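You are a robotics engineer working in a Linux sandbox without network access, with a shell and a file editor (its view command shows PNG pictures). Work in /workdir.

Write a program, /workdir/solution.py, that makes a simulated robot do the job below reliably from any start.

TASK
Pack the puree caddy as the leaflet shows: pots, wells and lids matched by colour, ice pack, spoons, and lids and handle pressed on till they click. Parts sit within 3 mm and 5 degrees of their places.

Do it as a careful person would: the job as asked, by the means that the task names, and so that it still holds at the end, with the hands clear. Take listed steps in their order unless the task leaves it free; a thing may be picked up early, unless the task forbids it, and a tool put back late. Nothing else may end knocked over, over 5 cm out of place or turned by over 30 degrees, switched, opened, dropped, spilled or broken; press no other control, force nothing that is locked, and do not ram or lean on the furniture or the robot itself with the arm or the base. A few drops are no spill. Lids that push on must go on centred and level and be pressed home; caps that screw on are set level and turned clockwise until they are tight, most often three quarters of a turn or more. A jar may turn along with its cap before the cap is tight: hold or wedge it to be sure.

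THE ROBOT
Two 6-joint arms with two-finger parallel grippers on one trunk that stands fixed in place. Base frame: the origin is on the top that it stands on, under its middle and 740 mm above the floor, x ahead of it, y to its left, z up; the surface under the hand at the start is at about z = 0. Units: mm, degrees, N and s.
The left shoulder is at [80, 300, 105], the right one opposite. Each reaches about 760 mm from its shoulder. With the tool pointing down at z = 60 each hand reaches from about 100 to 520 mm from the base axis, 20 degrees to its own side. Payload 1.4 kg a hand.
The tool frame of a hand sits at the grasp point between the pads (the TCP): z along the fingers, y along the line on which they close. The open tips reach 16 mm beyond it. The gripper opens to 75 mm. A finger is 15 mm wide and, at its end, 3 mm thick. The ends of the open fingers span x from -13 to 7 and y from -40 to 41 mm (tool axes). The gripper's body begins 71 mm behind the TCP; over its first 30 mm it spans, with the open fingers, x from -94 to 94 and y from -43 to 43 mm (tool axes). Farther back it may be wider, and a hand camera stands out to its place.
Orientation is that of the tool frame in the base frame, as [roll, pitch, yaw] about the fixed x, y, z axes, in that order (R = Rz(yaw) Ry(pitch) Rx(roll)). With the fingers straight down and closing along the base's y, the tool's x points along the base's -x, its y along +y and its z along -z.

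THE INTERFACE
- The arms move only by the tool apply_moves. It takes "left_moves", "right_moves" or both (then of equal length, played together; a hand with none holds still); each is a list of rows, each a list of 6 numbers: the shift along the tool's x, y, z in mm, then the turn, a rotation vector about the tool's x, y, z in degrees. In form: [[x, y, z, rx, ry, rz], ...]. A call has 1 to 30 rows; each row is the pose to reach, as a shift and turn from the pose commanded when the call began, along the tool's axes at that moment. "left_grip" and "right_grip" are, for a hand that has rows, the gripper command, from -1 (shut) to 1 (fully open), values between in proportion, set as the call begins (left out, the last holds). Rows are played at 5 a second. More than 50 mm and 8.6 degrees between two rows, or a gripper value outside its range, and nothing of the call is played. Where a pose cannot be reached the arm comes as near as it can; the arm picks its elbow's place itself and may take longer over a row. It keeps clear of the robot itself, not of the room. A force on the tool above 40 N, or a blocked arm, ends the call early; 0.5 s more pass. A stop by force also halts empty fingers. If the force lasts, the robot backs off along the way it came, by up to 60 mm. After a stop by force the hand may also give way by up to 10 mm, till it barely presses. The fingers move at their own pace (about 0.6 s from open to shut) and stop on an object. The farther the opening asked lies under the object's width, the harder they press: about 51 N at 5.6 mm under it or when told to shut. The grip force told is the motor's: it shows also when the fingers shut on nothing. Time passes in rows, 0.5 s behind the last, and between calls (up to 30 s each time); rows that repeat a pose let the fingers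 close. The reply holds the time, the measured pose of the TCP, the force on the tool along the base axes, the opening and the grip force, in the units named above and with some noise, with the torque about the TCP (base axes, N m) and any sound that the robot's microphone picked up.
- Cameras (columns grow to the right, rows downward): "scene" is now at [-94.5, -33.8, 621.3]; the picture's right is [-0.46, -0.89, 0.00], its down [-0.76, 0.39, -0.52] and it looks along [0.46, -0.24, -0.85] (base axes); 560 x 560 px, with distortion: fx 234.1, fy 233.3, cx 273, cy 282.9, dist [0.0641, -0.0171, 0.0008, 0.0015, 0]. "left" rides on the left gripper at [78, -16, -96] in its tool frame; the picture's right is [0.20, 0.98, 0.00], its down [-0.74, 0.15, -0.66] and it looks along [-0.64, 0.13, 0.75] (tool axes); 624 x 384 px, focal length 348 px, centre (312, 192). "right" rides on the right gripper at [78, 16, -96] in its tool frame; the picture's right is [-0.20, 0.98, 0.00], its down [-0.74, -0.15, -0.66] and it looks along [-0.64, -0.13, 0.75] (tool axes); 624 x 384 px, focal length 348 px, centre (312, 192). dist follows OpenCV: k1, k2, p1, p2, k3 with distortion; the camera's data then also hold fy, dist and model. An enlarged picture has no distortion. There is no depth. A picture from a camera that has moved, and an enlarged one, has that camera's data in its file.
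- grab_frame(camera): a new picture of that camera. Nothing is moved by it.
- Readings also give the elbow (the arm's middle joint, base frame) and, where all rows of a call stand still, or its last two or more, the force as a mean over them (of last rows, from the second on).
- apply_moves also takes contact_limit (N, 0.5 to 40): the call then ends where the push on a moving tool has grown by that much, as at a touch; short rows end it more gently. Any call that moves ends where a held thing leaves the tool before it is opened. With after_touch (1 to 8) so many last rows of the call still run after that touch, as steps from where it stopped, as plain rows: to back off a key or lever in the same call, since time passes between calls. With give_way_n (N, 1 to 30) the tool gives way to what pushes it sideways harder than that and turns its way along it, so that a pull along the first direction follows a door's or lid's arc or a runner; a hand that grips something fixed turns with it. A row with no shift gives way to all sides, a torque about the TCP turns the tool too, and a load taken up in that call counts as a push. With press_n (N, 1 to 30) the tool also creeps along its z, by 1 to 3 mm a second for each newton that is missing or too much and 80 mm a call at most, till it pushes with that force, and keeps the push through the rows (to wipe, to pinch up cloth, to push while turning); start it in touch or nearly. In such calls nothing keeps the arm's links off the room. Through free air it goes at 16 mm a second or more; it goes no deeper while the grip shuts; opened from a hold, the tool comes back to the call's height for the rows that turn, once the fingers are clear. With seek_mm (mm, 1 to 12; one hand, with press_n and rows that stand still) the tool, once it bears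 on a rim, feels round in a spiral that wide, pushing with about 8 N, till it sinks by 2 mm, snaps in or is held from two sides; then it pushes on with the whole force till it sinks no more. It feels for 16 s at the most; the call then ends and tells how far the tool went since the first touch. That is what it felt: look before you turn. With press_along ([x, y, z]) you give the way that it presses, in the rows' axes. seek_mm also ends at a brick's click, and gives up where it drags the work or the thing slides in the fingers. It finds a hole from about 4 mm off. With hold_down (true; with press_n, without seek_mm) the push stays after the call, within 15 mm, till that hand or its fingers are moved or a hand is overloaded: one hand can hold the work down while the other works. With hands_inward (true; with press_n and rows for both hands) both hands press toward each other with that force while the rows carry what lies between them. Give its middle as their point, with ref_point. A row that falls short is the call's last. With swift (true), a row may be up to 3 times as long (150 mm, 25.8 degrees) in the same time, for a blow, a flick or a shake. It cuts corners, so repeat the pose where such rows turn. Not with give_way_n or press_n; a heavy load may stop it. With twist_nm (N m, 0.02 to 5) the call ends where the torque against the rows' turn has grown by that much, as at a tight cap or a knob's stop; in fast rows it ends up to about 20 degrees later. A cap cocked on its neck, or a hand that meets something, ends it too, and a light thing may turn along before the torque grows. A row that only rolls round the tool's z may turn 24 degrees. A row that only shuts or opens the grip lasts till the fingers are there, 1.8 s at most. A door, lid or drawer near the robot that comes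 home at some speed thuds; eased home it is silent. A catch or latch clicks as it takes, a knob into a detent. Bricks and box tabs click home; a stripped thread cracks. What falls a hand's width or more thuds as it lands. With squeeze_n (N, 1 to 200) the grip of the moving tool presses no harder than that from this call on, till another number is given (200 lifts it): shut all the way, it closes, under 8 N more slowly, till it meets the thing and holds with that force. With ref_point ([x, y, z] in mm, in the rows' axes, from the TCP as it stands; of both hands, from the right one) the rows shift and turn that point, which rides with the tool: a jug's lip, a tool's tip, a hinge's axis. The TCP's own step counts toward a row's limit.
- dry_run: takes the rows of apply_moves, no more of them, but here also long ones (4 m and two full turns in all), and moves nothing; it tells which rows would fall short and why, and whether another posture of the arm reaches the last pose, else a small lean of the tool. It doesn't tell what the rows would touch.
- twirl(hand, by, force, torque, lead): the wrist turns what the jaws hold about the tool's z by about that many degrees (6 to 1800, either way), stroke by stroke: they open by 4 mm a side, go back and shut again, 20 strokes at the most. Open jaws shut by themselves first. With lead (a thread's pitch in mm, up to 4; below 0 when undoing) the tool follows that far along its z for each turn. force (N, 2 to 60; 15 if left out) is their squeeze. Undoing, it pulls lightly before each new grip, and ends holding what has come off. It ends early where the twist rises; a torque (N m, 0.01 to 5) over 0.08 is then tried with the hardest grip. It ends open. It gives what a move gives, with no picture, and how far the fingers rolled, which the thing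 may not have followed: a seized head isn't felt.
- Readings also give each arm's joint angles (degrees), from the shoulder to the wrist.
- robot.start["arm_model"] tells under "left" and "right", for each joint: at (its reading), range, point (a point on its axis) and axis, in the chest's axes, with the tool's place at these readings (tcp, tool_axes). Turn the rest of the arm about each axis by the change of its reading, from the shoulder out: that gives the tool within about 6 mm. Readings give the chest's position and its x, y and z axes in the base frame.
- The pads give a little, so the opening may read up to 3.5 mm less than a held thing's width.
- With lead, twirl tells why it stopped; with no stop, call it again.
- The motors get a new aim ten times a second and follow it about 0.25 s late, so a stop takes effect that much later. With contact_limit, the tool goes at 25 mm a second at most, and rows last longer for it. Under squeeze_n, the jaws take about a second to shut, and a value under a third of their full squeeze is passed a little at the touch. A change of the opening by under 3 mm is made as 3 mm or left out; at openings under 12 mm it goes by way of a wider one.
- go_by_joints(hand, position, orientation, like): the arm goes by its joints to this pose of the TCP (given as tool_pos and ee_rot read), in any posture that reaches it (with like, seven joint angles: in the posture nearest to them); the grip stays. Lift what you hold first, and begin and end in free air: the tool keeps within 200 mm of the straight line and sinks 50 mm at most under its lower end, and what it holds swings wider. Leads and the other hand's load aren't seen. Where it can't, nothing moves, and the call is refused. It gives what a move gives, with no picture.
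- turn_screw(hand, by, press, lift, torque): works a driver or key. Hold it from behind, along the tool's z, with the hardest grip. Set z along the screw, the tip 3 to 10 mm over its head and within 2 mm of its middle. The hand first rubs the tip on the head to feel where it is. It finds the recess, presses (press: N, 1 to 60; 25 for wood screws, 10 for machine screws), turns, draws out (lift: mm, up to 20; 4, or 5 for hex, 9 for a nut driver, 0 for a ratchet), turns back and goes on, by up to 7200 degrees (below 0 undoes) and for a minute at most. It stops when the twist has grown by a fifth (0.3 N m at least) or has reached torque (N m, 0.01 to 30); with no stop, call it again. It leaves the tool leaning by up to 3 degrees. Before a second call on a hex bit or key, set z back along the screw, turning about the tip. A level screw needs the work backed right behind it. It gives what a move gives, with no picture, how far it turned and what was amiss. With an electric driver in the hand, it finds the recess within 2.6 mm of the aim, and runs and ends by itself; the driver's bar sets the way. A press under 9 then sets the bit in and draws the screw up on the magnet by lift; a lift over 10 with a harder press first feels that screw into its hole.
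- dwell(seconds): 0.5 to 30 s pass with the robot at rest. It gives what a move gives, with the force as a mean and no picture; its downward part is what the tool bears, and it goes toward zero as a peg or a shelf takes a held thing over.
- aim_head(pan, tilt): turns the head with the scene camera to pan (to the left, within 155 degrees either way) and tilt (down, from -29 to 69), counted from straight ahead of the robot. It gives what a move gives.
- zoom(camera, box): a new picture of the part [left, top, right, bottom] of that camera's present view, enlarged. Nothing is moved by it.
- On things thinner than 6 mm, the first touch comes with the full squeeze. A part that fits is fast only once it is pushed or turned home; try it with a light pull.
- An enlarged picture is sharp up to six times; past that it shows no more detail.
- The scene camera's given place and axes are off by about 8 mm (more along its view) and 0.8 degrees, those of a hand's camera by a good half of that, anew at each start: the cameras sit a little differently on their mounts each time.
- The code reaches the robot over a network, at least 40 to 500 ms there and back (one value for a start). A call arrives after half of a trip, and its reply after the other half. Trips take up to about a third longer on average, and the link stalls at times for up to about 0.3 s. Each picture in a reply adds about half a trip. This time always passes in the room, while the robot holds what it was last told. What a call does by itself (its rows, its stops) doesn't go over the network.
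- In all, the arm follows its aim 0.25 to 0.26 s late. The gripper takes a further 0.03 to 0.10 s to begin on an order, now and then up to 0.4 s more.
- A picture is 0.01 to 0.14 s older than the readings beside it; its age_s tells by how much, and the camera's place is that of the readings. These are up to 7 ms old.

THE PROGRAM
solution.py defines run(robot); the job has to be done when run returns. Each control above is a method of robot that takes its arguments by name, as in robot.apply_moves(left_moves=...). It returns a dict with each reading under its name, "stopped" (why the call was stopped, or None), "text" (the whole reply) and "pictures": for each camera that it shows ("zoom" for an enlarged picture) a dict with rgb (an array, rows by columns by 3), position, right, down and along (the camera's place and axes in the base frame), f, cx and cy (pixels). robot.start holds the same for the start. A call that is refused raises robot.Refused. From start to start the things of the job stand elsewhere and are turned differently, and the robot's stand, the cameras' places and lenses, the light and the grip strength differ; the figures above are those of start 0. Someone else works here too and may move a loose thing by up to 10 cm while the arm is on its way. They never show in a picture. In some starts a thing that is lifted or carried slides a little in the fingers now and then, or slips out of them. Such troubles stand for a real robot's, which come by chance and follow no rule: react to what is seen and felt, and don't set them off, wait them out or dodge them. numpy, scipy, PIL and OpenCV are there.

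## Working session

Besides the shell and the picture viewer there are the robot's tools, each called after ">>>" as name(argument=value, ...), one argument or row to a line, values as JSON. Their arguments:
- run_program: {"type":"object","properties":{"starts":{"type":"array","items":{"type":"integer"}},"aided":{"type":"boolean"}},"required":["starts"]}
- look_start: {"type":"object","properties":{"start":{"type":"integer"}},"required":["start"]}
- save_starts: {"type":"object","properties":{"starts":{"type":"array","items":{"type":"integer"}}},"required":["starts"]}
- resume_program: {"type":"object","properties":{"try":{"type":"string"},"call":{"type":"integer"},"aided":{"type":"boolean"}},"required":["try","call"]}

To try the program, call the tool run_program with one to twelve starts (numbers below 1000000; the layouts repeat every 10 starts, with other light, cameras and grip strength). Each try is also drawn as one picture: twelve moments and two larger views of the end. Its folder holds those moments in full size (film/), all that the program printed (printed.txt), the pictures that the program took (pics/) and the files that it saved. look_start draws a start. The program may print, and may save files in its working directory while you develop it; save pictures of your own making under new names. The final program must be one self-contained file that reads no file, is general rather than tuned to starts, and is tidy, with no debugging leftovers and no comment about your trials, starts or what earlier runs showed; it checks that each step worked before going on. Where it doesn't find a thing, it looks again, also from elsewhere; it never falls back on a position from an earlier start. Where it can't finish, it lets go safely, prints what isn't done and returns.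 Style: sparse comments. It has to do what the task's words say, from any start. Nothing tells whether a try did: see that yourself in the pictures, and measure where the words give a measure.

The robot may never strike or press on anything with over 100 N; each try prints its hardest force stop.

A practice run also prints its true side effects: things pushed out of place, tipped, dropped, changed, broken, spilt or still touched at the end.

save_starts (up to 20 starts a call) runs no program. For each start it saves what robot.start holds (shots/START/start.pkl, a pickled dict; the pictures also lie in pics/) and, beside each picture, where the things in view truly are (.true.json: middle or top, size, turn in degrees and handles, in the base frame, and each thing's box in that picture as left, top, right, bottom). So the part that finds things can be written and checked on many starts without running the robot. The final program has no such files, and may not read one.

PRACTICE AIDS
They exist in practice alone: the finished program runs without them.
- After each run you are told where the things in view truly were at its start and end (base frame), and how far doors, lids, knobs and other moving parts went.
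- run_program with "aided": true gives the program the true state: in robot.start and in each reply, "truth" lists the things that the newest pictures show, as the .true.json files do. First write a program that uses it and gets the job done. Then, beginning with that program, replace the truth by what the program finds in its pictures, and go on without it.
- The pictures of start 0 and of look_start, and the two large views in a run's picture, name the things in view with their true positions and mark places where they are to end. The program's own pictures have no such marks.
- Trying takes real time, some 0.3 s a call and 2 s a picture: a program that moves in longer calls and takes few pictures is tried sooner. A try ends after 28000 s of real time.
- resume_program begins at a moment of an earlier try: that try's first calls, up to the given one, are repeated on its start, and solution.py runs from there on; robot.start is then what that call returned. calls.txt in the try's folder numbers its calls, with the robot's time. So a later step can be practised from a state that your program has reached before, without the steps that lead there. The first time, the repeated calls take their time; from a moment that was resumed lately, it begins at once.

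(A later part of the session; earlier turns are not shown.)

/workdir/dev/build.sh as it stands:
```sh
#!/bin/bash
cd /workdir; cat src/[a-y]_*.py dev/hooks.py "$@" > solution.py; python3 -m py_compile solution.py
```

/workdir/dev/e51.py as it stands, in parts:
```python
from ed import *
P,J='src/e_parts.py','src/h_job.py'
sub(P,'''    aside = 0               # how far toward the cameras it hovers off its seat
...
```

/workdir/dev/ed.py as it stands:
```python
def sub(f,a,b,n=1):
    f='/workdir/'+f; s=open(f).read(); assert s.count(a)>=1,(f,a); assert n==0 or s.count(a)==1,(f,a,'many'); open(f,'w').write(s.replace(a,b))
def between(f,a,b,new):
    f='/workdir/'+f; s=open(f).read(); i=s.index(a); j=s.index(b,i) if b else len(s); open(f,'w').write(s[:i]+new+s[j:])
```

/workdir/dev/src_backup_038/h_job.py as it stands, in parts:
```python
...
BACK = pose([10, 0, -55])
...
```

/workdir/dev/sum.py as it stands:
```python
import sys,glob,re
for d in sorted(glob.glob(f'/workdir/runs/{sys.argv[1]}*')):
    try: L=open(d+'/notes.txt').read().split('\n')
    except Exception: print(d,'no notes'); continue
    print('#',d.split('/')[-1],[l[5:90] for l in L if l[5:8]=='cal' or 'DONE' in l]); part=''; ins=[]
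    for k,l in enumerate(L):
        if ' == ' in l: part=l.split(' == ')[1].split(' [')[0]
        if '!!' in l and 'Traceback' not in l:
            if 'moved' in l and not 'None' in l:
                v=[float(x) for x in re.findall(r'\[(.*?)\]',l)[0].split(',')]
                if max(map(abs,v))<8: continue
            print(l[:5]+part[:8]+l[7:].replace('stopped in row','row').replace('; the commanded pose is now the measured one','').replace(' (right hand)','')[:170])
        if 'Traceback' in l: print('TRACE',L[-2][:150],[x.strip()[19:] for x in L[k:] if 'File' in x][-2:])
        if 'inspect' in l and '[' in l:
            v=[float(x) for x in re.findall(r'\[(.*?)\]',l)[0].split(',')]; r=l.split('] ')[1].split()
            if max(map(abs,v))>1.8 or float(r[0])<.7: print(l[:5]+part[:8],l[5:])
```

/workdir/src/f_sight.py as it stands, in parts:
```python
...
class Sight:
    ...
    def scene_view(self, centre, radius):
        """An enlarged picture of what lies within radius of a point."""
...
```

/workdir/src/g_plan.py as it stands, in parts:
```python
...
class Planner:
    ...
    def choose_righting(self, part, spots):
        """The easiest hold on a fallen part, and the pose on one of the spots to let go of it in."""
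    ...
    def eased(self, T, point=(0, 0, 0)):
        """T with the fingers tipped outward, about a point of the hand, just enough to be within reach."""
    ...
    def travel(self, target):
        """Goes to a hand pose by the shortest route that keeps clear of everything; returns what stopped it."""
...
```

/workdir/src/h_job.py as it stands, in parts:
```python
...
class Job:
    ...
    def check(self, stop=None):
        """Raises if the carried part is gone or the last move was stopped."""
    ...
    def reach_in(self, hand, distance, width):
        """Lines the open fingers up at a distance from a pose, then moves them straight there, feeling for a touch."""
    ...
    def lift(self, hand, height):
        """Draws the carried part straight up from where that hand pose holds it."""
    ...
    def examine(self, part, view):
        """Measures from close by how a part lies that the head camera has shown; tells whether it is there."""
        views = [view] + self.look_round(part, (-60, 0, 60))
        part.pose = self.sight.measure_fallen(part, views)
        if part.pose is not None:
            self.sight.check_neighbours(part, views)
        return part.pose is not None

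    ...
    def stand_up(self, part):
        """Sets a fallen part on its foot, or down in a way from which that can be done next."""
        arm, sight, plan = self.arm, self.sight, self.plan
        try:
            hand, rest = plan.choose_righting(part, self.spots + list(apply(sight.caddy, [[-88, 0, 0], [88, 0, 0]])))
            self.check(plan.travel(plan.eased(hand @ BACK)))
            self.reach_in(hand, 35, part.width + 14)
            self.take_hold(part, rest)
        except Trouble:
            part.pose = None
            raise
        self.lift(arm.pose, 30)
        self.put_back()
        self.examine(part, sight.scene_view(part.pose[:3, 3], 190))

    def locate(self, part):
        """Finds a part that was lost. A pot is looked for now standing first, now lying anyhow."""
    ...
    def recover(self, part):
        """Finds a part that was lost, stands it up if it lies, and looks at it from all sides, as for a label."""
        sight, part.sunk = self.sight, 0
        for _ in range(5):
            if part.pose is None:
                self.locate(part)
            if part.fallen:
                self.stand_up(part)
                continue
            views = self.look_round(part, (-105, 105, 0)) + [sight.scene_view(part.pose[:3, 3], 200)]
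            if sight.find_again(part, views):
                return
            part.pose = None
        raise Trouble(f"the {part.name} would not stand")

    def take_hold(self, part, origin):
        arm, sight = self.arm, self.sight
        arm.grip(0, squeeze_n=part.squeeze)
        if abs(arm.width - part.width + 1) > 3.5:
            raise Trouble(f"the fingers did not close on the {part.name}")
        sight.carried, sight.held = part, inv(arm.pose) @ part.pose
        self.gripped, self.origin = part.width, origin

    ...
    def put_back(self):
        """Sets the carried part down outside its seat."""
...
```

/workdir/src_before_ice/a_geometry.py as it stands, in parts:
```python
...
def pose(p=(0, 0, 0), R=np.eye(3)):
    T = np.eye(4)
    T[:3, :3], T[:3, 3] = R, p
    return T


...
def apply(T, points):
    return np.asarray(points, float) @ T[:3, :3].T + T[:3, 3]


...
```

```bash
cd /workdir; sed -n '/def look_round/,/def take_hold/p' src_before_ice/h_job.py
```

```text
    def look_round(self, pot, turns):
        """The hand camera's views of a pot from several sides."""
        over = apply(pot.pose, pot.flank.middle) * [1, 1, 0] + UP * 135
        hands = [self.plan.eased(hand_pose(over, bearing(over - self.arm.kin.base) + turn)) for turn in turns]
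        return [self.sight.hand_view() for hand in hands if self.visit(hand)]

    def find_fallen(self, pot):
        """Looks for a pot that lies anyhow: with the head camera, then from close by."""
        sight, pot.votes = self.sight, 0
        for lookout in LOOKOUTS[:3]:
            self.visit(self.plan.eased(hand_pose(*lookout)))
            for view, pot.pose in sight.spot_fallen(pot):
                views = [view] + self.look_round(pot, (-60, 0, 60))
                pot.pose = sight.measure_fallen(pot, views)
                if pot.pose is not None:
                    sight.check_neighbours(pot, views)
                    return

    def stand_up(self, pot):
        """Sets a fallen pot on its foot or, for want of room, first lays it elsewhere."""
        arm, sight, plan = self.arm, self.sight, self.plan
        try:
            hand, rest = plan.choose_righting(pot, self.spots + list(apply(sight.caddy, [[-88, 0, 0], [88, 0, 0]])))
            self.check(plan.travel(plan.eased(hand @ BACK)))
            self.reach_in(hand, 35, pot.width + 14)
            self.take_hold(pot, rest)
        except Trouble:
            pot.pose = None
            raise
        self.lift(arm.pose, 30)
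        self.put_back()

    def locate(self, part):
        """Finds a part that was lost. A pot may have fallen over; every other time, that is looked for first."""
        part.losses += 1
        if part.losses % 2:
            self.search([part])
        if part.pose is None and isinstance(part, Pot):
            self.find_fallen(part)
        self.search([part])
        if part.pose is None:
            raise Trouble(f"the {part.name} was not found")

    def recover(self, pot):
        """Finds a pot that was lost, stands it up if it lies, and looks for its label from all sides."""
        sight, pot.sunk = self.sight, 0
        for _ in range(4):
            if pot.pose is None:
                self.locate(pot)
            if pot.fallen:
                self.stand_up(pot)
            elif sight.find_again(pot, self.look_round(pot, (-105, 105, 0)) + [sight.scene_view(pot.pose[:3, 3], 200)]):
                return
            else:
                pot.pose = None
        raise Trouble(f"the {pot.name} would not stand")

    def take_hold(self, part, origin):
```

```bash
cd /workdir/dev; PYTHONPATH=. python3 - <<'E'
from ed import *
sub('src/h_job.py','''        try:
            hand, rest = plan.choose_righting(part, self.spots + list(apply(sight.caddy, [[-88, 0, 0], [88, 0, 0]])))
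            self.check(plan.travel(plan.eased(hand @ BACK)))
            self.reach_in(hand, 35, part.width + 14)
            self.take_hold(part, rest)
        except Trouble:
            part.pose = None
            raise
        self.lift(arm.pose, 30)
        self.put_back()
        self.examine(part, sight.scene_view(part.pose[:3, 3], 190))
''','''        hand, rest = plan.choose_righting(part, self.spots + list(apply(sight.caddy, [[-88, 0, 0], [88, 0, 0]])))
        self.check(plan.travel(plan.eased(hand @ BACK)))
        self.reach_in(hand, 35, part.width + 14)
        self.take_hold(part, rest)
        self.lift(arm.pose, 30)
        self.put_back()
''')
sub('src/h_job.py','''        for _ in range(5):
            if part.pose is None:
                self.locate(part)
            if part.fallen:
''','''        for _ in range(5):
            if part.pose is not None and part.fallen:
                self.examine(part, sight.scene_view(part.pose[:3, 3], 190))
            if part.pose is None:
                self.locate(part)
            if part.fallen:
''')
E
cd ..; awk 'length>120{print FILENAME": "FNR}' src/*.py; dev/build.sh dev/drop_ice.py
```

```text
src/g_plan.py: 74
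```

>>> run_program(
  starts=[4,1,6,7,9,21,24,30],
)

```text
start 4: the program ran to its end; ended at 747 s after 509 calls; force stops 0; side effects: none; picture: runs/049_start4/film.png
truly, at the start (base frame, mm): puree caddy middle [262.0, -242.0, 15.0], turned -89.0 degrees; carrot puree pot middle [315.0, 65.0, 39.0], turned -109.0 degrees; pea puree pot middle [240.0, -39.0, 39.0], turned -89.0 degrees; plum puree pot middle [325.0, -31.0, 39.0], turned -69.0 degrees; banana puree pot middle [230.0, 56.0, 39.0], turned -49.0 degrees; ice pack middle [419.0, 27.0, 35.0], turned -84.0 degrees; feeding spoon middle [392.0, -442.0, 71.0], turned -89.0 degrees; feeding spoon middle [393.0, -522.0, 71.0], turned -89.0 degrees; orange pot lid middle [238.0, -532.0, 15.0], turned -89.0 degrees; green pot lid middle [322.0, -435.0, 15.0], turned -89.0 degrees; purple pot lid middle [237.0, -436.0, 15.0], turned -89.0 degrees; yellow pot lid middle [323.0, -531.0, 15.0], turned -89.0 degrees; caddy handle middle [435.0, -481.0, 70.0], turned -89.0 degrees; right caddy parts board middle [323.0, -483.0, 17.0], turned -89.0 degrees; small laundry bin middle [305.0, -735.0, 38.0], turned -90.0 degrees; orange t-shirt middle [317.0, -742.0, 33.0], its own corners (two of the hem, then the upper outer ends) [[262.0, -773.0, 6.0], [273.0, -707.0, 6.0], [298.0, -658.0, 8.0], [345.0, -766.0, 5.0]], the middle of its top edge [317.0, -680.0, 31.0], 21% lying open
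truly, at the end (base frame, mm): puree caddy middle [262.0, -243.0, 15.0], turned -89.0 degrees; carrot puree pot middle [311.0, -201.0, 31.0], turned -90.0 degrees; pea puree pot middle [312.0, -285.0, 31.0], turned -91.0 degrees; plum puree pot middle [211.0, -201.0, 31.0], turned -90.0 degrees; banana puree pot middle [212.0, -285.0, 31.0], turned -90.0 degrees; ice pack middle [261.0, -242.0, 37.0], turned -89.0 degrees; feeding spoon middle [392.0, -442.0, 71.0], turned -89.0 degrees; feeding spoon middle [393.0, -522.0, 71.0], turned -89.0 degrees; orange pot lid middle [311.0, -201.0, 55.0], turned -49.0 degrees; green pot lid middle [312.0, -285.0, 55.0], turned -69.0 degrees; purple pot lid middle [211.0, -201.0, 55.0], turned -9.0 degrees; yellow pot lid middle [212.0, -285.0, 55.0], turned -109.0 degrees; caddy handle middle [435.0, -481.0, 70.0], turned -89.0 degrees; right caddy parts board middle [323.0, -483.0, 17.0], turned -89.0 degrees; small laundry bin middle [305.0, -735.0, 38.0], turned -90.0 degrees; orange t-shirt middle [317.0, -742.0, 33.0], its own corners (two of the hem, then the upper outer ends) [[262.0, -773.0, 6.0], [273.0, -707.0, 6.0], [298.0, -658.0, 8.0], [345.0, -766.0, 5.0]], the middle of its top edge [317.0, -680.0, 31.0], 21% lying open
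Trying again: dropped for the test.

start 1: the program ran to its end; ended at 553 s after 449 calls; force stops 0; side effects: none; picture: runs/049_start1/film.png
truly, at the start (base frame, mm): puree caddy middle [279.0, -237.0, 15.0], turned -95.0 degrees; carrot puree pot middle [330.0, 59.0, 39.0], turned -112.0 degrees; pea puree pot middle [250.0, -41.0, 39.0], turned -92.0 degrees; plum puree pot middle [335.0, -37.0, 39.0], turned -72.0 degrees; banana puree pot middle [245.0, 55.0, 39.0], turned -52.0 degrees; ice pack middle [432.0, 16.0, 35.0], turned -87.0 degrees; feeding spoon middle [395.0, -440.0, 71.0], turned -90.0 degrees; feeding spoon middle [395.0, -520.0, 71.0], turned -90.0 degrees; orange pot lid middle [240.0, -528.0, 15.0], turned -90.0 degrees; green pot lid middle [325.0, -432.0, 15.0], turned -90.0 degrees; purple pot lid middle [240.0, -432.0, 15.0], turned -90.0 degrees; yellow pot lid middle [325.0, -528.0, 15.0], turned -90.0 degrees; caddy handle middle [437.0, -480.0, 70.0], turned -90.0 degrees; right caddy parts board middle [325.0, -480.0, 17.0], turned -90.0 degrees; small laundry bin middle [305.0, -735.0, 38.0], turned -90.0 degrees; orange t-shirt middle [317.0, -742.0, 33.0], its own corners (two of the hem, then the upper outer ends) [[262.0, -773.0, 6.0], [273.0, -707.0, 6.0], [298.0, -658.0, 8.0], [345.0, -766.0, 5.0]], the middle of its top edge [317.0, -680.0, 31.0], 21% lying open
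truly, at the end (base frame, mm): puree caddy middle [279.0, -238.0, 15.0], turned -95.0 degrees; carrot puree pot middle [332.0, -200.0, 31.0], turned -95.0 degrees; pea puree pot middle [325.0, -283.0, 31.0], turned -95.0 degrees; plum puree pot middle [232.0, -193.0, 31.0], turned -95.0 degrees; banana puree pot middle [226.0, -275.0, 31.0], turned -94.0 degrees; ice pack middle [278.0, -237.0, 37.0], turned -94.0 degrees; feeding spoon middle [395.0, -440.0, 71.0], turned -90.0 degrees; feeding spoon middle [395.0, -520.0, 71.0], turned -90.0 degrees; orange pot lid middle [332.0, -200.0, 55.0], turned -70.0 degrees; green pot lid middle [325.0, -283.0, 55.0], turned -90.0 degrees; purple pot lid middle [232.0, -193.0, 55.0], turned -10.0 degrees; yellow pot lid middle [226.0, -275.0, 55.0], turned -110.0 degrees; caddy handle middle [437.0, -480.0, 70.0], turned -90.0 degrees; right caddy parts board middle [325.0, -480.0, 17.0], turned -90.0 degrees; small laundry bin middle [305.0, -735.0, 38.0], turned -90.0 degrees; orange t-shirt middle [317.0, -742.0, 33.0], its own corners (two of the hem, then the upper outer ends) [[262.0, -773.0, 6.0], [273.0, -707.0, 6.0], [298.0, -658.0, 8.0], [345.0, -766.0, 5.0]], the middle of its top edge [317.0, -680.0, 31.0], 21% lying open
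Trying again: dropped for the test.

start 6: the program ran to its end; ended at 755 s after 516 calls; force stops 0; side effects: none; picture: runs/049_start6/film.png
truly, at the start (base frame, mm): puree caddy middle [293.0, -243.0, 15.0], turned -90.0 degrees; carrot puree pot middle [338.0, 72.0, 39.0], turned -119.0 degrees; pea puree pot middle [247.0, -18.0, 39.0], turned -99.0 degrees; plum puree pot middle [332.0, -24.0, 39.0], turned -79.0 degrees; banana puree pot middle [254.0, 78.0, 39.0], turned -59.0 degrees; ice pack middle [435.0, 17.0, 35.0], turned -94.0 degrees; feeding spoon middle [393.0, -440.0, 71.0], turned -89.0 degrees; feeding spoon middle [394.0, -520.0, 71.0], turned -89.0 degrees; orange pot lid middle [239.0, -529.0, 15.0], turned -89.0 degrees; green pot lid middle [323.0, -432.0, 15.0], turned -89.0 degrees; purple pot lid middle [238.0, -433.0, 15.0], turned -89.0 degrees; yellow pot lid middle [324.0, -528.0, 15.0], turned -89.0 degrees; caddy handle middle [435.0, -479.0, 70.0], turned -89.0 degrees; right caddy parts board middle [323.0, -480.0, 17.0], turned -89.0 degrees; small laundry bin middle [305.0, -735.0, 38.0], turned -90.0 degrees; orange t-shirt middle [317.0, -742.0, 33.0], its own corners (two of the hem, then the upper outer ends) [[262.0, -773.0, 6.0], [273.0, -707.0, 6.0], [298.0, -658.0, 8.0], [345.0, -766.0, 5.0]], the middle of its top edge [317.0, -680.0, 31.0], 21% lying open
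truly, at the end (base frame, mm): puree caddy middle [271.0, -208.0, 15.0], turned -89.0 degrees; carrot puree pot middle [319.0, -165.0, 31.0], turned -88.0 degrees; pea puree pot middle [322.0, -250.0, 31.0], turned -89.0 degrees; plum puree pot middle [219.0, -168.0, 31.0], turned -89.0 degrees; banana puree pot middle [222.0, -252.0, 31.0], turned -89.0 degrees; ice pack middle [397.0, -87.0, 22.0], turned -99.0 degrees; feeding spoon middle [393.0, -440.0, 71.0], turned -89.0 degrees; feeding spoon middle [394.0, -520.0, 71.0], turned -89.0 degrees; orange pot lid middle [319.0, -165.0, 55.0], turned -49.0 degrees; green pot lid middle [322.0, -250.0, 55.0], turned -48.0 degrees; purple pot lid middle [219.0, -168.0, 55.0], turned -8.0 degrees; yellow pot lid middle [222.0, -252.0, 55.0], turned -108.0 degrees; caddy handle middle [435.0, -479.0, 70.0], turned -89.0 degrees; right caddy parts board middle [323.0, -480.0, 17.0], turned -89.0 degrees; small laundry bin middle [305.0, -735.0, 38.0], turned -90.0 degrees; orange t-shirt middle [317.0, -742.0, 33.0], its own corners (two of the hem, then the upper outer ends) [[262.0, -773.0, 6.0], [273.0, -707.0, 6.0], [298.0, -658.0, 8.0], [345.0, -766.0, 5.0]], the middle of its top edge [317.0, -680.0, 31.0], 21% lying open
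Trying again: dropped for the test.
Trying again: there is no room to stand the ice pack up.
Trying again: there is no room to stand the ice pack up.
Trying again: there is no room to stand the ice pack up.
Trying again: there is no room to stand the ice pack up.
Trying again: there is no room to stand the ice pack up.
Trying again: there is no room to stand the ice pack up.

start 7: the program ran to its end; ended at 520 s after 311 calls; force stops 0; side effects: none; picture: runs/049_start7/film.png
truly, at the start (base frame, mm): puree caddy middle [290.0, -225.0, 15.0], turned -96.0 degrees; carrot puree pot middle [330.0, 66.0, 39.0], turned -116.0 degrees; pea puree pot middle [244.0, -29.0, 39.0], turned -96.0 degrees; plum puree pot middle [329.0, -30.0, 39.0], turned -76.0 degrees; banana puree pot middle [245.0, 67.0, 39.0], turned -56.0 degrees; ice pack middle [429.0, 16.0, 35.0], turned -91.0 degrees; feeding spoon middle [376.0, -431.0, 71.0], turned -89.0 degrees; feeding spoon middle [378.0, -511.0, 71.0], turned -89.0 degrees; orange pot lid middle [223.0, -522.0, 15.0], turned -89.0 degrees; green pot lid middle [306.0, -425.0, 15.0], turned -89.0 degrees; purple pot lid middle [221.0, -426.0, 15.0], turned -89.0 degrees; yellow pot lid middle [308.0, -521.0, 15.0], turned -89.0 degrees; caddy handle middle [419.0, -471.0, 70.0], turned -89.0 degrees; right caddy parts board middle [307.0, -473.0, 17.0], turned -89.0 degrees; small laundry bin middle [305.0, -735.0, 38.0], turned -90.0 degrees; orange t-shirt middle [317.0, -742.0, 33.0], its own corners (two of the hem, then the upper outer ends) [[262.0, -773.0, 6.0], [273.0, -707.0, 6.0], [298.0, -658.0, 8.0], [345.0, -766.0, 5.0]], the middle of its top edge [317.0, -680.0, 31.0], 21%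 lying open
truly, at the end (base frame, mm): puree caddy middle [290.0, -225.0, 15.0], turned -96.0 degrees; carrot puree pot middle [292.0, 13.0, 39.0], turned -119.0 degrees; pea puree pot middle [244.0, -29.0, 39.0], turned -96.0 degrees; plum puree pot middle [329.0, -32.0, 39.0], turned -75.0 degrees; banana puree pot middle [245.0, 67.0, 39.0], turned -56.0 degrees; ice pack middle [429.0, 16.0, 35.0], turned -91.0 degrees; feeding spoon middle [376.0, -431.0, 71.0], turned -89.0 degrees; feeding spoon middle [378.0, -511.0, 71.0], turned -89.0 degrees; orange pot lid middle [223.0, -522.0, 15.0], turned -89.0 degrees; green pot lid middle [306.0, -425.0, 15.0], turned -89.0 degrees; purple pot lid middle [221.0, -426.0, 15.0], turned -89.0 degrees; yellow pot lid middle [308.0, -521.0, 15.0], turned -89.0 degrees; caddy handle middle [419.0, -471.0, 70.0], turned -89.0 degrees; right caddy parts board middle [307.0, -473.0, 17.0], turned -89.0 degrees; small laundry bin middle [305.0, -735.0, 38.0], turned -90.0 degrees; orange t-shirt middle [317.0, -742.0, 33.0], its own corners (two of the hem, then the upper outer ends) [[262.0, -773.0, 6.0], [273.0, -707.0, 6.0], [298.0, -658.0, 8.0], [345.0, -766.0, 5.0]], the middle of its top edge [317.0, -680.0, 31.0], 21% lying open
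Trying again: the carrot pot slipped out of the fingers.
Trying again: the carrot pot does not show in the fingers.
Trying again: the carrot pot does not show in the fingers.
Trying again: the carrot pot does not show in the fingers.
Trying again: the carrot pot does not show in the fingers.
Trying again: the carrot pot does not show in the fingers.
Trying again: the carrot pot does not show in the fingers.

start 9: the program ran to its end; ended at 924 s after 579 calls; force stops 0; side effects: none; picture: runs/049_start9/film.png
truly, at the start (base frame, mm): puree caddy middle [281.0, -231.0, 15.0], turned -87.0 degrees; carrot puree pot middle [332.0, 70.0, 39.0], turned -115.0 degrees; pea puree pot middle [247.0, -26.0, 39.0], turned -95.0 degrees; plum puree pot middle [332.0, -26.0, 39.0], turned -75.0 degrees; banana puree pot middle [247.0, 70.0, 39.0], turned -55.0 degrees; ice pack middle [432.0, 22.0, 35.0], turned -90.0 degrees; feeding spoon middle [382.0, -442.0, 71.0], turned -87.0 degrees; feeding spoon middle [386.0, -522.0, 71.0], turned -87.0 degrees; orange pot lid middle [232.0, -538.0, 15.0], turned -87.0 degrees; green pot lid middle [312.0, -438.0, 15.0], turned -87.0 degrees; purple pot lid middle [227.0, -442.0, 15.0], turned -87.0 degrees; yellow pot lid middle [317.0, -533.0, 15.0], turned -87.0 degrees; caddy handle middle [426.0, -479.0, 70.0], turned -87.0 degrees; right caddy parts board middle [314.0, -485.0, 17.0], turned -87.0 degrees; small laundry bin middle [305.0, -735.0, 38.0], turned -90.0 degrees; orange t-shirt middle [317.0, -742.0, 33.0], its own corners (two of the hem, then the upper outer ends) [[262.0, -773.0, 6.0], [273.0, -707.0, 6.0], [298.0, -658.0, 8.0], [345.0, -766.0, 5.0]], the middle of its top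 edge [317.0, -680.0, 31.0], 21% lying open
truly, at the end (base frame, mm): puree caddy middle [281.0, -232.0, 15.0], turned -87.0 degrees; carrot puree pot middle [328.0, -187.0, 31.0], turned -88.0 degrees; pea puree pot middle [333.0, -272.0, 31.0], turned -88.0 degrees; plum puree pot middle [229.0, -192.0, 31.0], turned -88.0 degrees; banana puree pot middle [233.0, -276.0, 31.0], turned -88.0 degrees; ice pack middle [280.0, -232.0, 37.0], turned 93.0 degrees; feeding spoon middle [382.0, -442.0, 71.0], turned -87.0 degrees; feeding spoon middle [386.0, -521.0, 71.0], turned -87.0 degrees; orange pot lid middle [328.0, -187.0, 55.0], turned -67.0 degrees; green pot lid middle [333.0, -272.0, 55.0], turned -67.0 degrees; purple pot lid middle [229.0, -192.0, 55.0], turned -27.0 degrees; yellow pot lid middle [233.0, -276.0, 55.0], turned -106.0 degrees; caddy handle middle [426.0, -479.0, 70.0], turned -87.0 degrees; right caddy parts board middle [314.0, -485.0, 17.0], turned -87.0 degrees; small laundry bin middle [305.0, -735.0, 38.0], turned -90.0 degrees; orange t-shirt middle [317.0, -742.0, 33.0], its own corners (two of the hem, then the upper outer ends) [[262.0, -773.0, 6.0], [273.0, -707.0, 6.0], [298.0, -658.0, 8.0], [345.0, -766.0, 5.0]], the middle of its top edge [317.0, -680.0, 31.0], 21% lying open
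Trying again: the pea pot slipped out of the fingers.
Trying again: dropped for the test.

start 21: the program ran to its end; ended at 593 s after 500 calls; force stops 0; side effects: none; picture: runs/049_start21/film.png
truly, at the start (base frame, mm): puree caddy middle [279.0, -237.0, 15.0], turned -95.0 degrees; carrot puree pot middle [330.0, 59.0, 39.0], turned -112.0 degrees; pea puree pot middle [250.0, -41.0, 39.0], turned -92.0 degrees; plum puree pot middle [335.0, -37.0, 39.0], turned -72.0 degrees; banana puree pot middle [245.0, 55.0, 39.0], turned -52.0 degrees; ice pack middle [432.0, 16.0, 35.0], turned -87.0 degrees; feeding spoon middle [395.0, -440.0, 71.0], turned -90.0 degrees; feeding spoon middle [395.0, -520.0, 71.0], turned -90.0 degrees; orange pot lid middle [240.0, -528.0, 15.0], turned -90.0 degrees; green pot lid middle [325.0, -432.0, 15.0], turned -90.0 degrees; purple pot lid middle [240.0, -432.0, 15.0], turned -90.0 degrees; yellow pot lid middle [325.0, -528.0, 15.0], turned -90.0 degrees; caddy handle middle [437.0, -480.0, 70.0], turned -90.0 degrees; right caddy parts board middle [325.0, -480.0, 17.0], turned -90.0 degrees; small laundry bin middle [305.0, -735.0, 38.0], turned -90.0 degrees; orange t-shirt middle [317.0, -742.0, 33.0], its own corners (two of the hem, then the upper outer ends) [[262.0, -773.0, 6.0], [273.0, -707.0, 6.0], [298.0, -658.0, 8.0], [345.0, -766.0, 5.0]], the middle of its top edge [317.0, -680.0, 31.0], 21% lying open
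truly, at the end (base frame, mm): puree caddy middle [279.0, -237.0, 15.0], turned -95.0 degrees; carrot puree pot middle [331.0, -200.0, 31.0], turned -94.0 degrees; pea puree pot middle [326.0, -283.0, 31.0], turned -92.0 degrees; plum puree pot middle [233.0, -192.0, 31.0], turned -95.0 degrees; banana puree pot middle [225.0, -275.0, 31.0], turned -94.0 degrees; ice pack middle [278.0, -237.0, 37.0], turned -94.0 degrees; feeding spoon middle [396.0, -440.0, 71.0], turned -90.0 degrees; feeding spoon middle [395.0, -520.0, 71.0], turned -90.0 degrees; orange pot lid middle [331.0, -200.0, 55.0], turned -50.0 degrees; green pot lid middle [326.0, -283.0, 55.0], turned -51.0 degrees; purple pot lid middle [233.0, -192.0, 55.0], turned -30.0 degrees; yellow pot lid middle [225.0, -275.0, 55.0], turned -109.0 degrees; caddy handle middle [437.0, -480.0, 70.0], turned -90.0 degrees; right caddy parts board middle [326.0, -480.0, 17.0], turned -90.0 degrees; small laundry bin middle [305.0, -735.0, 38.0], turned -90.0 degrees; orange t-shirt middle [317.0, -742.0, 33.0], its own corners (two of the hem, then the upper outer ends) [[262.0, -773.0, 6.0], [273.0, -707.0, 6.0], [298.0, -658.0, 8.0], [345.0, -766.0, 5.0]], the middle of its top edge [317.0, -680.0, 31.0], 21% lying open
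Trying again: dropped for the test.

start 24: the program ran to its end; ended at 698 s after 550 calls; force stops 0; side effects: none; picture: runs/049_start24/film.png
truly, at the start (base frame, mm): puree caddy middle [262.0, -242.0, 15.0], turned -89.0 degrees; carrot puree pot middle [315.0, 65.0, 39.0], turned -109.0 degrees; pea puree pot middle [240.0, -39.0, 39.0], turned -89.0 degrees; plum puree pot middle [325.0, -31.0, 39.0], turned -69.0 degrees; banana puree pot middle [230.0, 56.0, 39.0], turned -49.0 degrees; ice pack middle [419.0, 27.0, 35.0], turned -84.0 degrees; feeding spoon middle [392.0, -442.0, 71.0], turned -89.0 degrees; feeding spoon middle [393.0, -522.0, 71.0], turned -89.0 degrees; orange pot lid middle [238.0, -532.0, 15.0], turned -89.0 degrees; green pot lid middle [322.0, -435.0, 15.0], turned -89.0 degrees; purple pot lid middle [237.0, -436.0, 15.0], turned -89.0 degrees; yellow pot lid middle [323.0, -531.0, 15.0], turned -89.0 degrees; caddy handle middle [435.0, -481.0, 70.0], turned -89.0 degrees; right caddy parts board middle [323.0, -483.0, 17.0], turned -89.0 degrees; small laundry bin middle [305.0, -735.0, 38.0], turned -90.0 degrees; orange t-shirt middle [317.0, -742.0, 33.0], its own corners (two of the hem, then the upper outer ends) [[262.0, -773.0, 6.0], [273.0, -707.0, 6.0], [298.0, -658.0, 8.0], [345.0, -766.0, 5.0]], the middle of its top edge [317.0, -680.0, 31.0], 21% lying open
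truly, at the end (base frame, mm): puree caddy middle [262.0, -243.0, 15.0], turned -89.0 degrees; carrot puree pot middle [311.0, -199.0, 31.0], turned -89.0 degrees; pea puree pot middle [313.0, -284.0, 31.0], turned -90.0 degrees; plum puree pot middle [211.0, -202.0, 31.0], turned -90.0 degrees; banana puree pot middle [214.0, -285.0, 31.0], turned -89.0 degrees; ice pack middle [262.0, -243.0, 37.0], turned -89.0 degrees; feeding spoon middle [392.0, -442.0, 71.0], turned -89.0 degrees; feeding spoon middle [393.0, -522.0, 71.0], turned -89.0 degrees; orange pot lid middle [311.0, -199.0, 55.0], turned -69.0 degrees; green pot lid middle [313.0, -284.0, 55.0], turned -69.0 degrees; purple pot lid middle [211.0, -202.0, 55.0], turned -8.0 degrees; yellow pot lid middle [214.0, -285.0, 55.0], turned -109.0 degrees; caddy handle middle [435.0, -481.0, 70.0], turned -89.0 degrees; right caddy parts board middle [323.0, -483.0, 17.0], turned -89.0 degrees; small laundry bin middle [305.0, -735.0, 38.0], turned -90.0 degrees; orange t-shirt middle [317.0, -742.0, 33.0], its own corners (two of the hem, then the upper outer ends) [[262.0, -773.0, 6.0], [273.0, -707.0, 6.0], [298.0, -658.0, 8.0], [345.0, -766.0, 5.0]], the middle of its top edge [317.0, -680.0, 31.0], 21% lying open
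Trying again: the carrot pot is not between the fingers.
Trying again: dropped for the test.

start 30: the program ran to its end; ended at 618 s after 457 calls; force stops 0; side effects: none; picture: runs/049_start30/film.png
truly, at the start (base frame, mm): puree caddy middle [284.0, -241.0, 15.0], turned -91.0 degrees; carrot puree pot middle [318.0, 69.0, 39.0], turned -112.0 degrees; pea puree pot middle [238.0, -32.0, 39.0], turned -92.0 degrees; plum puree pot middle [323.0, -27.0, 39.0], turned -72.0 degrees; banana puree pot middle [233.0, 64.0, 39.0], turned -52.0 degrees; ice pack middle [420.0, 26.0, 35.0], turned -87.0 degrees; feeding spoon middle [395.0, -440.0, 71.0], turned -90.0 degrees; feeding spoon middle [395.0, -520.0, 71.0], turned -90.0 degrees; orange pot lid middle [240.0, -528.0, 15.0], turned -90.0 degrees; green pot lid middle [325.0, -432.0, 15.0], turned -90.0 degrees; purple pot lid middle [240.0, -432.0, 15.0], turned -90.0 degrees; yellow pot lid middle [325.0, -528.0, 15.0], turned -90.0 degrees; caddy handle middle [437.0, -480.0, 70.0], turned -90.0 degrees; right caddy parts board middle [325.0, -480.0, 17.0], turned -90.0 degrees; small laundry bin middle [305.0, -735.0, 38.0], turned -90.0 degrees; orange t-shirt middle [317.0, -742.0, 33.0], its own corners (two of the hem, then the upper outer ends) [[262.0, -773.0, 6.0], [273.0, -707.0, 6.0], [298.0, -658.0, 8.0], [345.0, -766.0, 5.0]], the middle of its top edge [317.0, -680.0, 31.0], 21% lying open
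truly, at the end (base frame, mm): puree caddy middle [284.0, -241.0, 15.0], turned -91.0 degrees; carrot puree pot middle [334.0, -201.0, 31.0], turned -91.0 degrees; pea puree pot middle [332.0, -285.0, 31.0], turned -90.0 degrees; plum puree pot middle [233.0, -198.0, 31.0], turned -92.0 degrees; banana puree pot middle [233.0, -282.0, 31.0], turned -91.0 degrees; ice pack middle [323.0, -33.0, 69.0], turned 121.0 degrees; feeding spoon middle [395.0, -440.0, 71.0], turned -90.0 degrees; feeding spoon middle [395.0, -520.0, 71.0], turned -90.0 degrees; orange pot lid middle [334.0, -201.0, 55.0], turned -50.0 degrees; green pot lid middle [332.0, -285.0, 55.0], turned -70.0 degrees; purple pot lid middle [233.0, -198.0, 55.0], turned -30.0 degrees; yellow pot lid middle [233.0, -282.0, 55.0], turned -109.0 degrees; caddy handle middle [437.0, -480.0, 70.0], turned -90.0 degrees; left caddy parts board middle [322.0, 20.0, 7.0], turned -87.0 degrees; puree caddy leaflet middle [586.0, -312.0, 133.0], turned -90.0 degrees
Trying again: dropped for the test.
Trying again: the hand fell short of its goal.
Trying again: the hand fell short of its goal.
Trying again: the hand fell short of its goal.
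Trying again: the hand fell short of its goal.
Trying again: the hand fell short of its goal.
Trying again: the hand fell short of its goal.
```

```bash
cd /workdir; cut -c1-190 runs/049_start7/notes.txt | sed -n 1,60p
```

```text
   0 survey cart[348,75,14,-116] peat[261,-19,14,-96] plut[346,-21,14,-76] bant[263,77,14,-55] oradNone gred[322,-415,9,-96] purd[237,-416,9,-96] yeld[323,-511,9,-96] icek[448,26,4,-91] farn
  71 cal [301.2,-226.5,30.] -96.31 16 [-4.3,-9.2]
  71 survey cart[344,64,14,-116] peat[257,-30,14,-96] plut[342,-32,14,-76] bant[259,66,14,-55] oradNone gred[315,-425,9,-96] purd[230,-426,9,-96] yeld[315,-521,9,-96] icek[443,14,4,-91] farn
  80 survey cart[344,64,14,-116] peat[257,-30,14,-96] plut[342,-32,14,-76] bant[259,66,14,-55] orad[231,-522,9,-96] gred[315,-425,9,-96] purd[230,-426,9,-96] yeld[315,-521,9,-96] icek[443,14
  85 == carrot pot [344.3,64.3,13.9] -116.31 yaw 23 lean 10 twist 0
 106   measure_held [0.7,1.,-0.1,-0.,0.5,0.]
 113 !! STOP stopped in row 7 (right hand): the held thing left the tool; the commanded pose is now the measured one [324.3,-66.,128.8] [0.1,-1.2,-1.3] 24.40
 115 !! Trying again: the carrot pot slipped out of the fingers.
 121 survey cart[310,13,14,-114] peat[257,-30,14,-96] plut[342,-32,13,-76] bant[259,66,14,-55] orad[231,-522,9,-96] gred[315,-425,9,-96] purd[230,-426,9,-96] yeld[315,-521,9,-96] icek[444,14
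 144 == carrot pot [308.7,13.7,13.4] -114.31 yaw 95 lean 15 twist 0
 167   measure_held [-0.6,0.2,-0.5,-0.2,-0.3,-0.]
 174   caddy_views [-0.,0.,0.,-0.1,-0.5,0.8,-0.2,-0.,-0.2]
 174 !! Trying again: the carrot pot does not show in the fingers.
 205   lower True [-0.,0.,-0.3,0.,0.,-0.1] [2.5,2.8,6.9]
 212 == carrot pot [309.1,13.5,13.7] -114.34 yaw 95 lean 10 twist 0
 249   measure_held [-0.8,-0.4,-0.1,-0.2,-0.3,-0.]
 255   caddy_views [-0.,-0.,0.,-0.1,0.3,0.6,-0.2,-0.,0.]
 255 !! Trying again: the carrot pot does not show in the fingers.
 276   lower True [-0.5,-0.1,-0.7,-0.,0.1,0.] [3.,1.7,10.8]
 283 == carrot pot [310.1,12.1,13.7] -114.43 yaw 95 lean 10 twist 0
 299   measure_held [0.4,-1.7,-0.2,-0.2,-0.3,-0.]
 306   caddy_views [0.,-0.,-0.,-0.2,0.9,0.5,-0.1,-0.1,0.1]
 306 !! Trying again: the carrot pot does not show in the fingers.
 326   lower True [-0.7,0.4,-0.4,0.2,-0.1,-0.] [3.3,3.5,9.7]
 334 == carrot pot [309.,13.1,13.4] -114.47 yaw 95 lean 10 twist 0
 350   measure_held [-0.8,-0.8,-0.3,-0.2,-0.5,0.]
 357   caddy_views [-0.,0.,0.,0.1,-0.5,0.6,-0.2,-0.,-0.1]
 357 !! Trying again: the carrot pot does not show in the fingers.
 383   lower True [-0.1,-0.6,-0.1,-0.1,-0.1,-0.1] [1.,1.1,6.1]
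 391 == carrot pot [308.3,12.4,13.5] -115.60 yaw 94 lean 10 twist 0
 405   measure_held [0.1,-0.4,0.2,-0.3,-0.,0.]
 412   caddy_views [-0.,0.,-0.,0.,-0.5,0.4,-0.2,0.,-0.1]
 412 !! Trying again: the carrot pot does not show in the fingers.
 440   lower True [0.,-0.3,-0.,-0.,-0.,-0.] [3.6,4.,7.5]
 448 == carrot pot [307.4,12.6,13.9] -115.62 yaw 94 lean 10 twist 0
 471   measure_held [0.1,-1.3,-0.5,-0.2,-0.4,-0.]
 477   caddy_views [-0.,0.,0.,0.1,-0.8,0.9,-0.3,-0.,-0.2]
 477 !! Trying again: the carrot pot does not show in the fingers.
 477 !! FAILED the carrot pot could not be packed
 477 DONE
 508   lower True [-0.2,-0.9,2.7,-0.,0.,-0.2] [2.1,1.7,15.5]
```

```bash
cd /workdir; python3 dev/sum.py 049 | grep -v measure_held | awk '/^#/{s=$2} s!="049_start7"' | cut -c1-200
```

```text
# 049_start1 ['cal [285.8,-240.,30.] -94.98 16 [3.4,-1.5]', 'DONE']
 231 banana p   inspect [-0.,0.3,-0.4,-0.1,0.3,2.1] 0.96 190.00
 406 ice pack DROP [339.7,-136.7,122.3,-5.5,-24.8,93.8]
 409 ice pack Trying again: dropped for the test.
 419 ice pack spot [369.,-119.,34.,97.] [373.,-153.,36.,33.]
 440 ice pack fallen 4 [343.4,-113.9,63.,57.9,84.6,0.8,-0.1,0.5]
 440 ice pack righting [343.1,-88.5,39.1,-0.,5.,86.9] [340.5,55.3,13.1] 0.00 -150.00 [369.7,72.4,52.5,-2.2,-52.8,28.]
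# 049_start21 ['cal [284.8,-239.5,30.] -94.82 15 [12.7,9.4]', 'DONE']
 154 plum pot moved ice pack [-8.5,-5.6,-0.3,-4.6]
 436 ice pack DROP [334.9,-162.8,129.8,-7.5,-29.3,90.3]
 438 ice pack Trying again: dropped for the test.
 448 ice pack spot [370.,-118.,34.,46.] [373.,-156.,34.,39.]
 470 ice pack fallen 4 [347.1,-115.5,61.5,51.2,84.6,0.8,-0.1,0.6]
 470 ice pack righting [346.4,-87.1,41.,0.,5.,87.9] [338.7,55.9,11.9] 0.00 -150.00 [367.8,72.9,51.8,-2.8,-46.1,27.9]
# 049_start24 ['cal [262.3,-242.1,30.] -89.55 16 [-3.7,-8.3]', 'DONE']
  77 carrot p Trying again: the carrot pot is not between the fingers.
  86 carrot p moved carrot pot [-33.1,-46.4,1.2,0.]
 463 ice pack DROP [349.3,-99.2,123.7,15.5,-24.5,91.4]
 465 ice pack Trying again: dropped for the test.
 468 ice pack SHORT move [' row 2 (row 2: joint 4 at its end (1 is at the shoulder); short by 9.0 mm and 0.0 degrees)'] [354.7,-104.8,136.,14.9,-24.8,91.1]
 476 ice pack spot [364.,-94.,34.,89.]
 498 ice pack fallen 4 [374.6,-95.5,20.2,85.9,28.8,-0.2,-1.,0.1]
 498 ice pack righting [357.1,-64.,30.4,0.,25.,118.8] [288.2,47.5,67.1] 90.00 -100.00 [278.7,17.4,104.3,0.8,-55.7,-6.3]
 561 ice pack fallen 4 [281.,17.3,68.2,90.4,-105.2,-1.,0.,-0.]
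 561 ice pack righting [277.3,4.,106.1,-0.,-45.,74.8] [282.9,17.2,12.1] 0.00 -30.00 [249.9,36.3,56.3,-0.,45.4,150.]
# 049_start30 ['cal [277.8,-244.,30.] -91.49 16 [-18.1,5.4]', 'DONE']
 202 plum pot body [223.8,-285.6,52.,0.,0.,18.5]
 431 ice pack DROP [312.8,-224.2,128.5,11.5,-27.2,90.9]
 433 ice pack Trying again: dropped for the test.
 436 ice pack SHORT move [' row 2 (row 2: joint 4 at its end (1 is at the shoulder); short by 9.0 mm and 0.0 degrees)'] [315.7,-227.8,138.,11.3,-27.5,90.7]
 443 ice pack spot [354.,-231.,35.,31.] [333.,-191.,35.,90.]
 464 ice pack fallen 4 None
 488 ice pack fallen 4 [305.,-182.6,91.5,0.7,-39.1,-0.,-0.,1.]
 526 ice pack spot [354.,-243.,35.,34.] [333.,-191.,35.,90.]
 547 ice pack fallen 4 [312.4,-230.,68.7,89.,-81.1,-1.,0.,0.]
 547 ice pack righting [313.4,-237.9,111.,-0.,35.,-81.1] [317.2,-29.5,13.4] 0.00 -30.00 [280.7,-8.4,52.7,-0.,-54.,-30.4]
 587 ice pack SHORT move [] [288.8,-21.7,96.3,-1.8,-61.,-27.8]
 589 ice pack Trying again: the hand fell short of its goal.
 591 ice pack SHORT move [] [290.2,-21.7,96.,-2.1,-61.3,-27.3]
 593 ice pack Trying again: the hand fell short of its goal.
 595 ice pack SHORT move [] [290.6,-21.4,96.2,-2.2,-61.5,-27.1]
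 596 ice pack Trying again: the hand fell short of its goal.
 599 ice pack SHORT move [] [291.3,-20.9,96.,-2.5,-61.5,-26.9]
 600 ice pack Trying again: the hand fell short of its goal.
 602 ice pack SHORT move [] [291.2,-21.3,96.1,-2.3,-61.7,-26.9]
 604 ice pack Trying again: the hand fell short of its goal.
 606 ice pack SHORT move [] [291.9,-21.5,96.1,-2.1,-61.9,-27.]
 607 ice pack Trying again: the hand fell short of its goal.
 607 ice pack FAILED the ice pack could not be packed
 610 ice pack SHORT move [] [292.1,-21.4,96.,-2.3,-61.9,-27.]
 614 ice pack STOP row 8: the force on the tool changed by as much as was asked; the commanded pose now l [302.2,-23.3,96.1] [-1.6,0.6,8.6] 18.60
 617 ice pack SHORT move [' row 4 (row 4: joint 4, 6 at its end (1 is at the shoulder); short by 6.0 mm and 4.0 degrees)'] [273.6,-10.6,91.8,-2.6,-67.1,-24.6]
 618 ice pack no visit [240.,-500.,150.,0.,0.,-20.]
 618 ice pack no visit [300.,-50.,140.,0.,0.,20.]
 618 ice pack no visit [320.,50.,150.,3.7,-15.6,40.]
 618 ice pack no visit [290.,-410.,160.,0.,0.,20.]
 618 ice pack no visit [320.,-240.,170.,0.3,-1.4,0.]
# 049_start4 ['cal [261.,-241.5,30.] -89.56 16 [-14.9,-7.6]', 'DONE']
 505 ice pack DROP [346.6,-108.4,127.9,9.8,-25.1,93.7]
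 508 ice pack Trying again: dropped for the test.
 519 ice pack spot [357.,-95.,35.,90.] [348.,-66.,35.,89.]
 544 ice pack fallen 4 [366.9,-94.4,20.7,86.8,24.1,-0.2,-1.,0.1]
 544 ice pack righting [352.3,-61.8,30.6,0.,20.,114.1] [321.7,95.,66.5] 90.00 -100.00 [312.3,64.9,103.3,0.6,-60.8,-7.1]
 614 ice pack fallen 4 [321.2,62.6,67.2,89.2,-99.5,-1.,-0.,0.]
 614 ice pack righting [319.6,49.7,105.3,0.,-45.,80.5] [316.3,64.7,11.5] 0.00 -15.00 [279.7,74.5,55.7,-0.,44.2,165.9]
# 049_start6 ['cal [242.7,-209.1,30.] -89.38 12 [16.4,2.9]', 'cal [275.4,-208.2,30.] -88.95 16 [14.8,1.7]', 'DONE']
  19  cal [236.3,-206.2,30.] -87.77 0 [4.4,-0.7]
  19  no visit [156.3,-336.2,130.,0.,0.,50.]
  19  no visit [176.4,-286.3,80.,0.,8.,45.]
  32  no visit [202.3,-228.4,75.,0.,0.,25.]
  49  no visit [267.4,-148.7,95.,-0.,-18.,-80.]
  85  slid 39.89 [276.4,-208.1,30.] -89.17
 293 plum pot body [223.,-252.4,51.7,-0.,-5.,21.1]
 550 ice pack DROP [370.7,-91.6,125.9,14.8,-23.6,83.3]
 552 ice pack Trying again: dropped for the test.
 555 ice pack SHORT move [' row 2 (row 2: joint 4 at its end (1 is at the shoulder); short by 6.0 mm and 0.0 degrees)'] [373.,-97.8,139.7,15.,-24.,82.8]
 563 ice pack spot [389.,-88.,35.,10.]
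 586 ice pack fallen 4 [401.2,-87.4,21.4,90.9,-9.,-0.2,-1.,-0.]
 586 ice pack Trying again: there is no room to stand the ice pack up.
 601 ice pack SHORT move [' row 2 (row 2: joint 4 at its end (1 is at the shoulder); short by 6.0 mm and 0.0 degrees)'] [388.1,-86.6,173.7,-7.1,-4.7,92.5]
 616 ice pack fallen 4 [401.6,-87.4,22.1,91.1,-9.,-0.2,-1.,-0.]
 616 ice pack Trying again: there is no room to stand the ice pack up.
 644 ice pack fallen 4 [401.2,-87.9,22.2,91.,-8.7,-0.2,-1.,-0.]
 644 ice pack Trying again: there is no room to stand the ice pack up.
 671 ice pack fallen 4 [401.3,-87.8,22.1,91.2,-9.,-0.2,-1.,-0.]
 671 ice pack Trying again: there is no room to stand the ice pack up.
 702 ice pack fallen 4 [401.3,-88.,22.2,90.5,-9.2,-0.2,-1.,-0.]
 702 ice pack Trying again: there is no room to stand the ice pack up.
 734 ice pack fallen 4 [401.5,-87.8,21.9,90.9,-9.,-0.2,-1.,-0.]
 734 ice pack Trying again: there is no room to stand the ice pack up.
 750 ice pack FAILED the ice pack could not be packed
# 049_start9 ['cal [272.1,-229.8,30.] -87.67 16 [-13.2,6.8]', 'DONE']
 182 pea pot STOP row 5: the held thing left the tool [231.3,-113.2,130.8] [-0.1,-0.4,-0.7] 20.50
 183 pea pot Trying again: the pea pot slipped out of the fingers.
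 634 ice pack DROP [353.4,-68.6,113.4,-8.,-24.3,91.8]
 636 ice pack Trying again: dropped for the test.
 647 ice pack spot [421.,-146.,35.,88.]
 671 ice pack fallen 4 [442.3,-150.3,10.4,90.4,-126.3,-0.,1.,-0.]
 671 ice pack righting [408.3,-125.7,19.1,0.,-25.,-36.3] [354.5,81.,67.] 90.00 -160.00 [328.2,62.7,109.1,-0.,64.3,-69.6]
 731 ice pack SHORT steer [] [326.8,62.8,109.8,0.5,64.8,-68.7]
 735 ice pack SHORT grip [] [329.1,61.8,100.1,0.5,62.3,-69.6]
 751 ice pack fallen 4 [324.5,72.8,66.4,91.3,-158.6,-1.,0.,-0.]
 751 ice pack righting [311.1,67.6,104.2,0.,-45.,21.4] [325.6,70.5,12.] 0.00 -15.00 [288.8,80.3,56.2,-0.,46.3,164.9]
```

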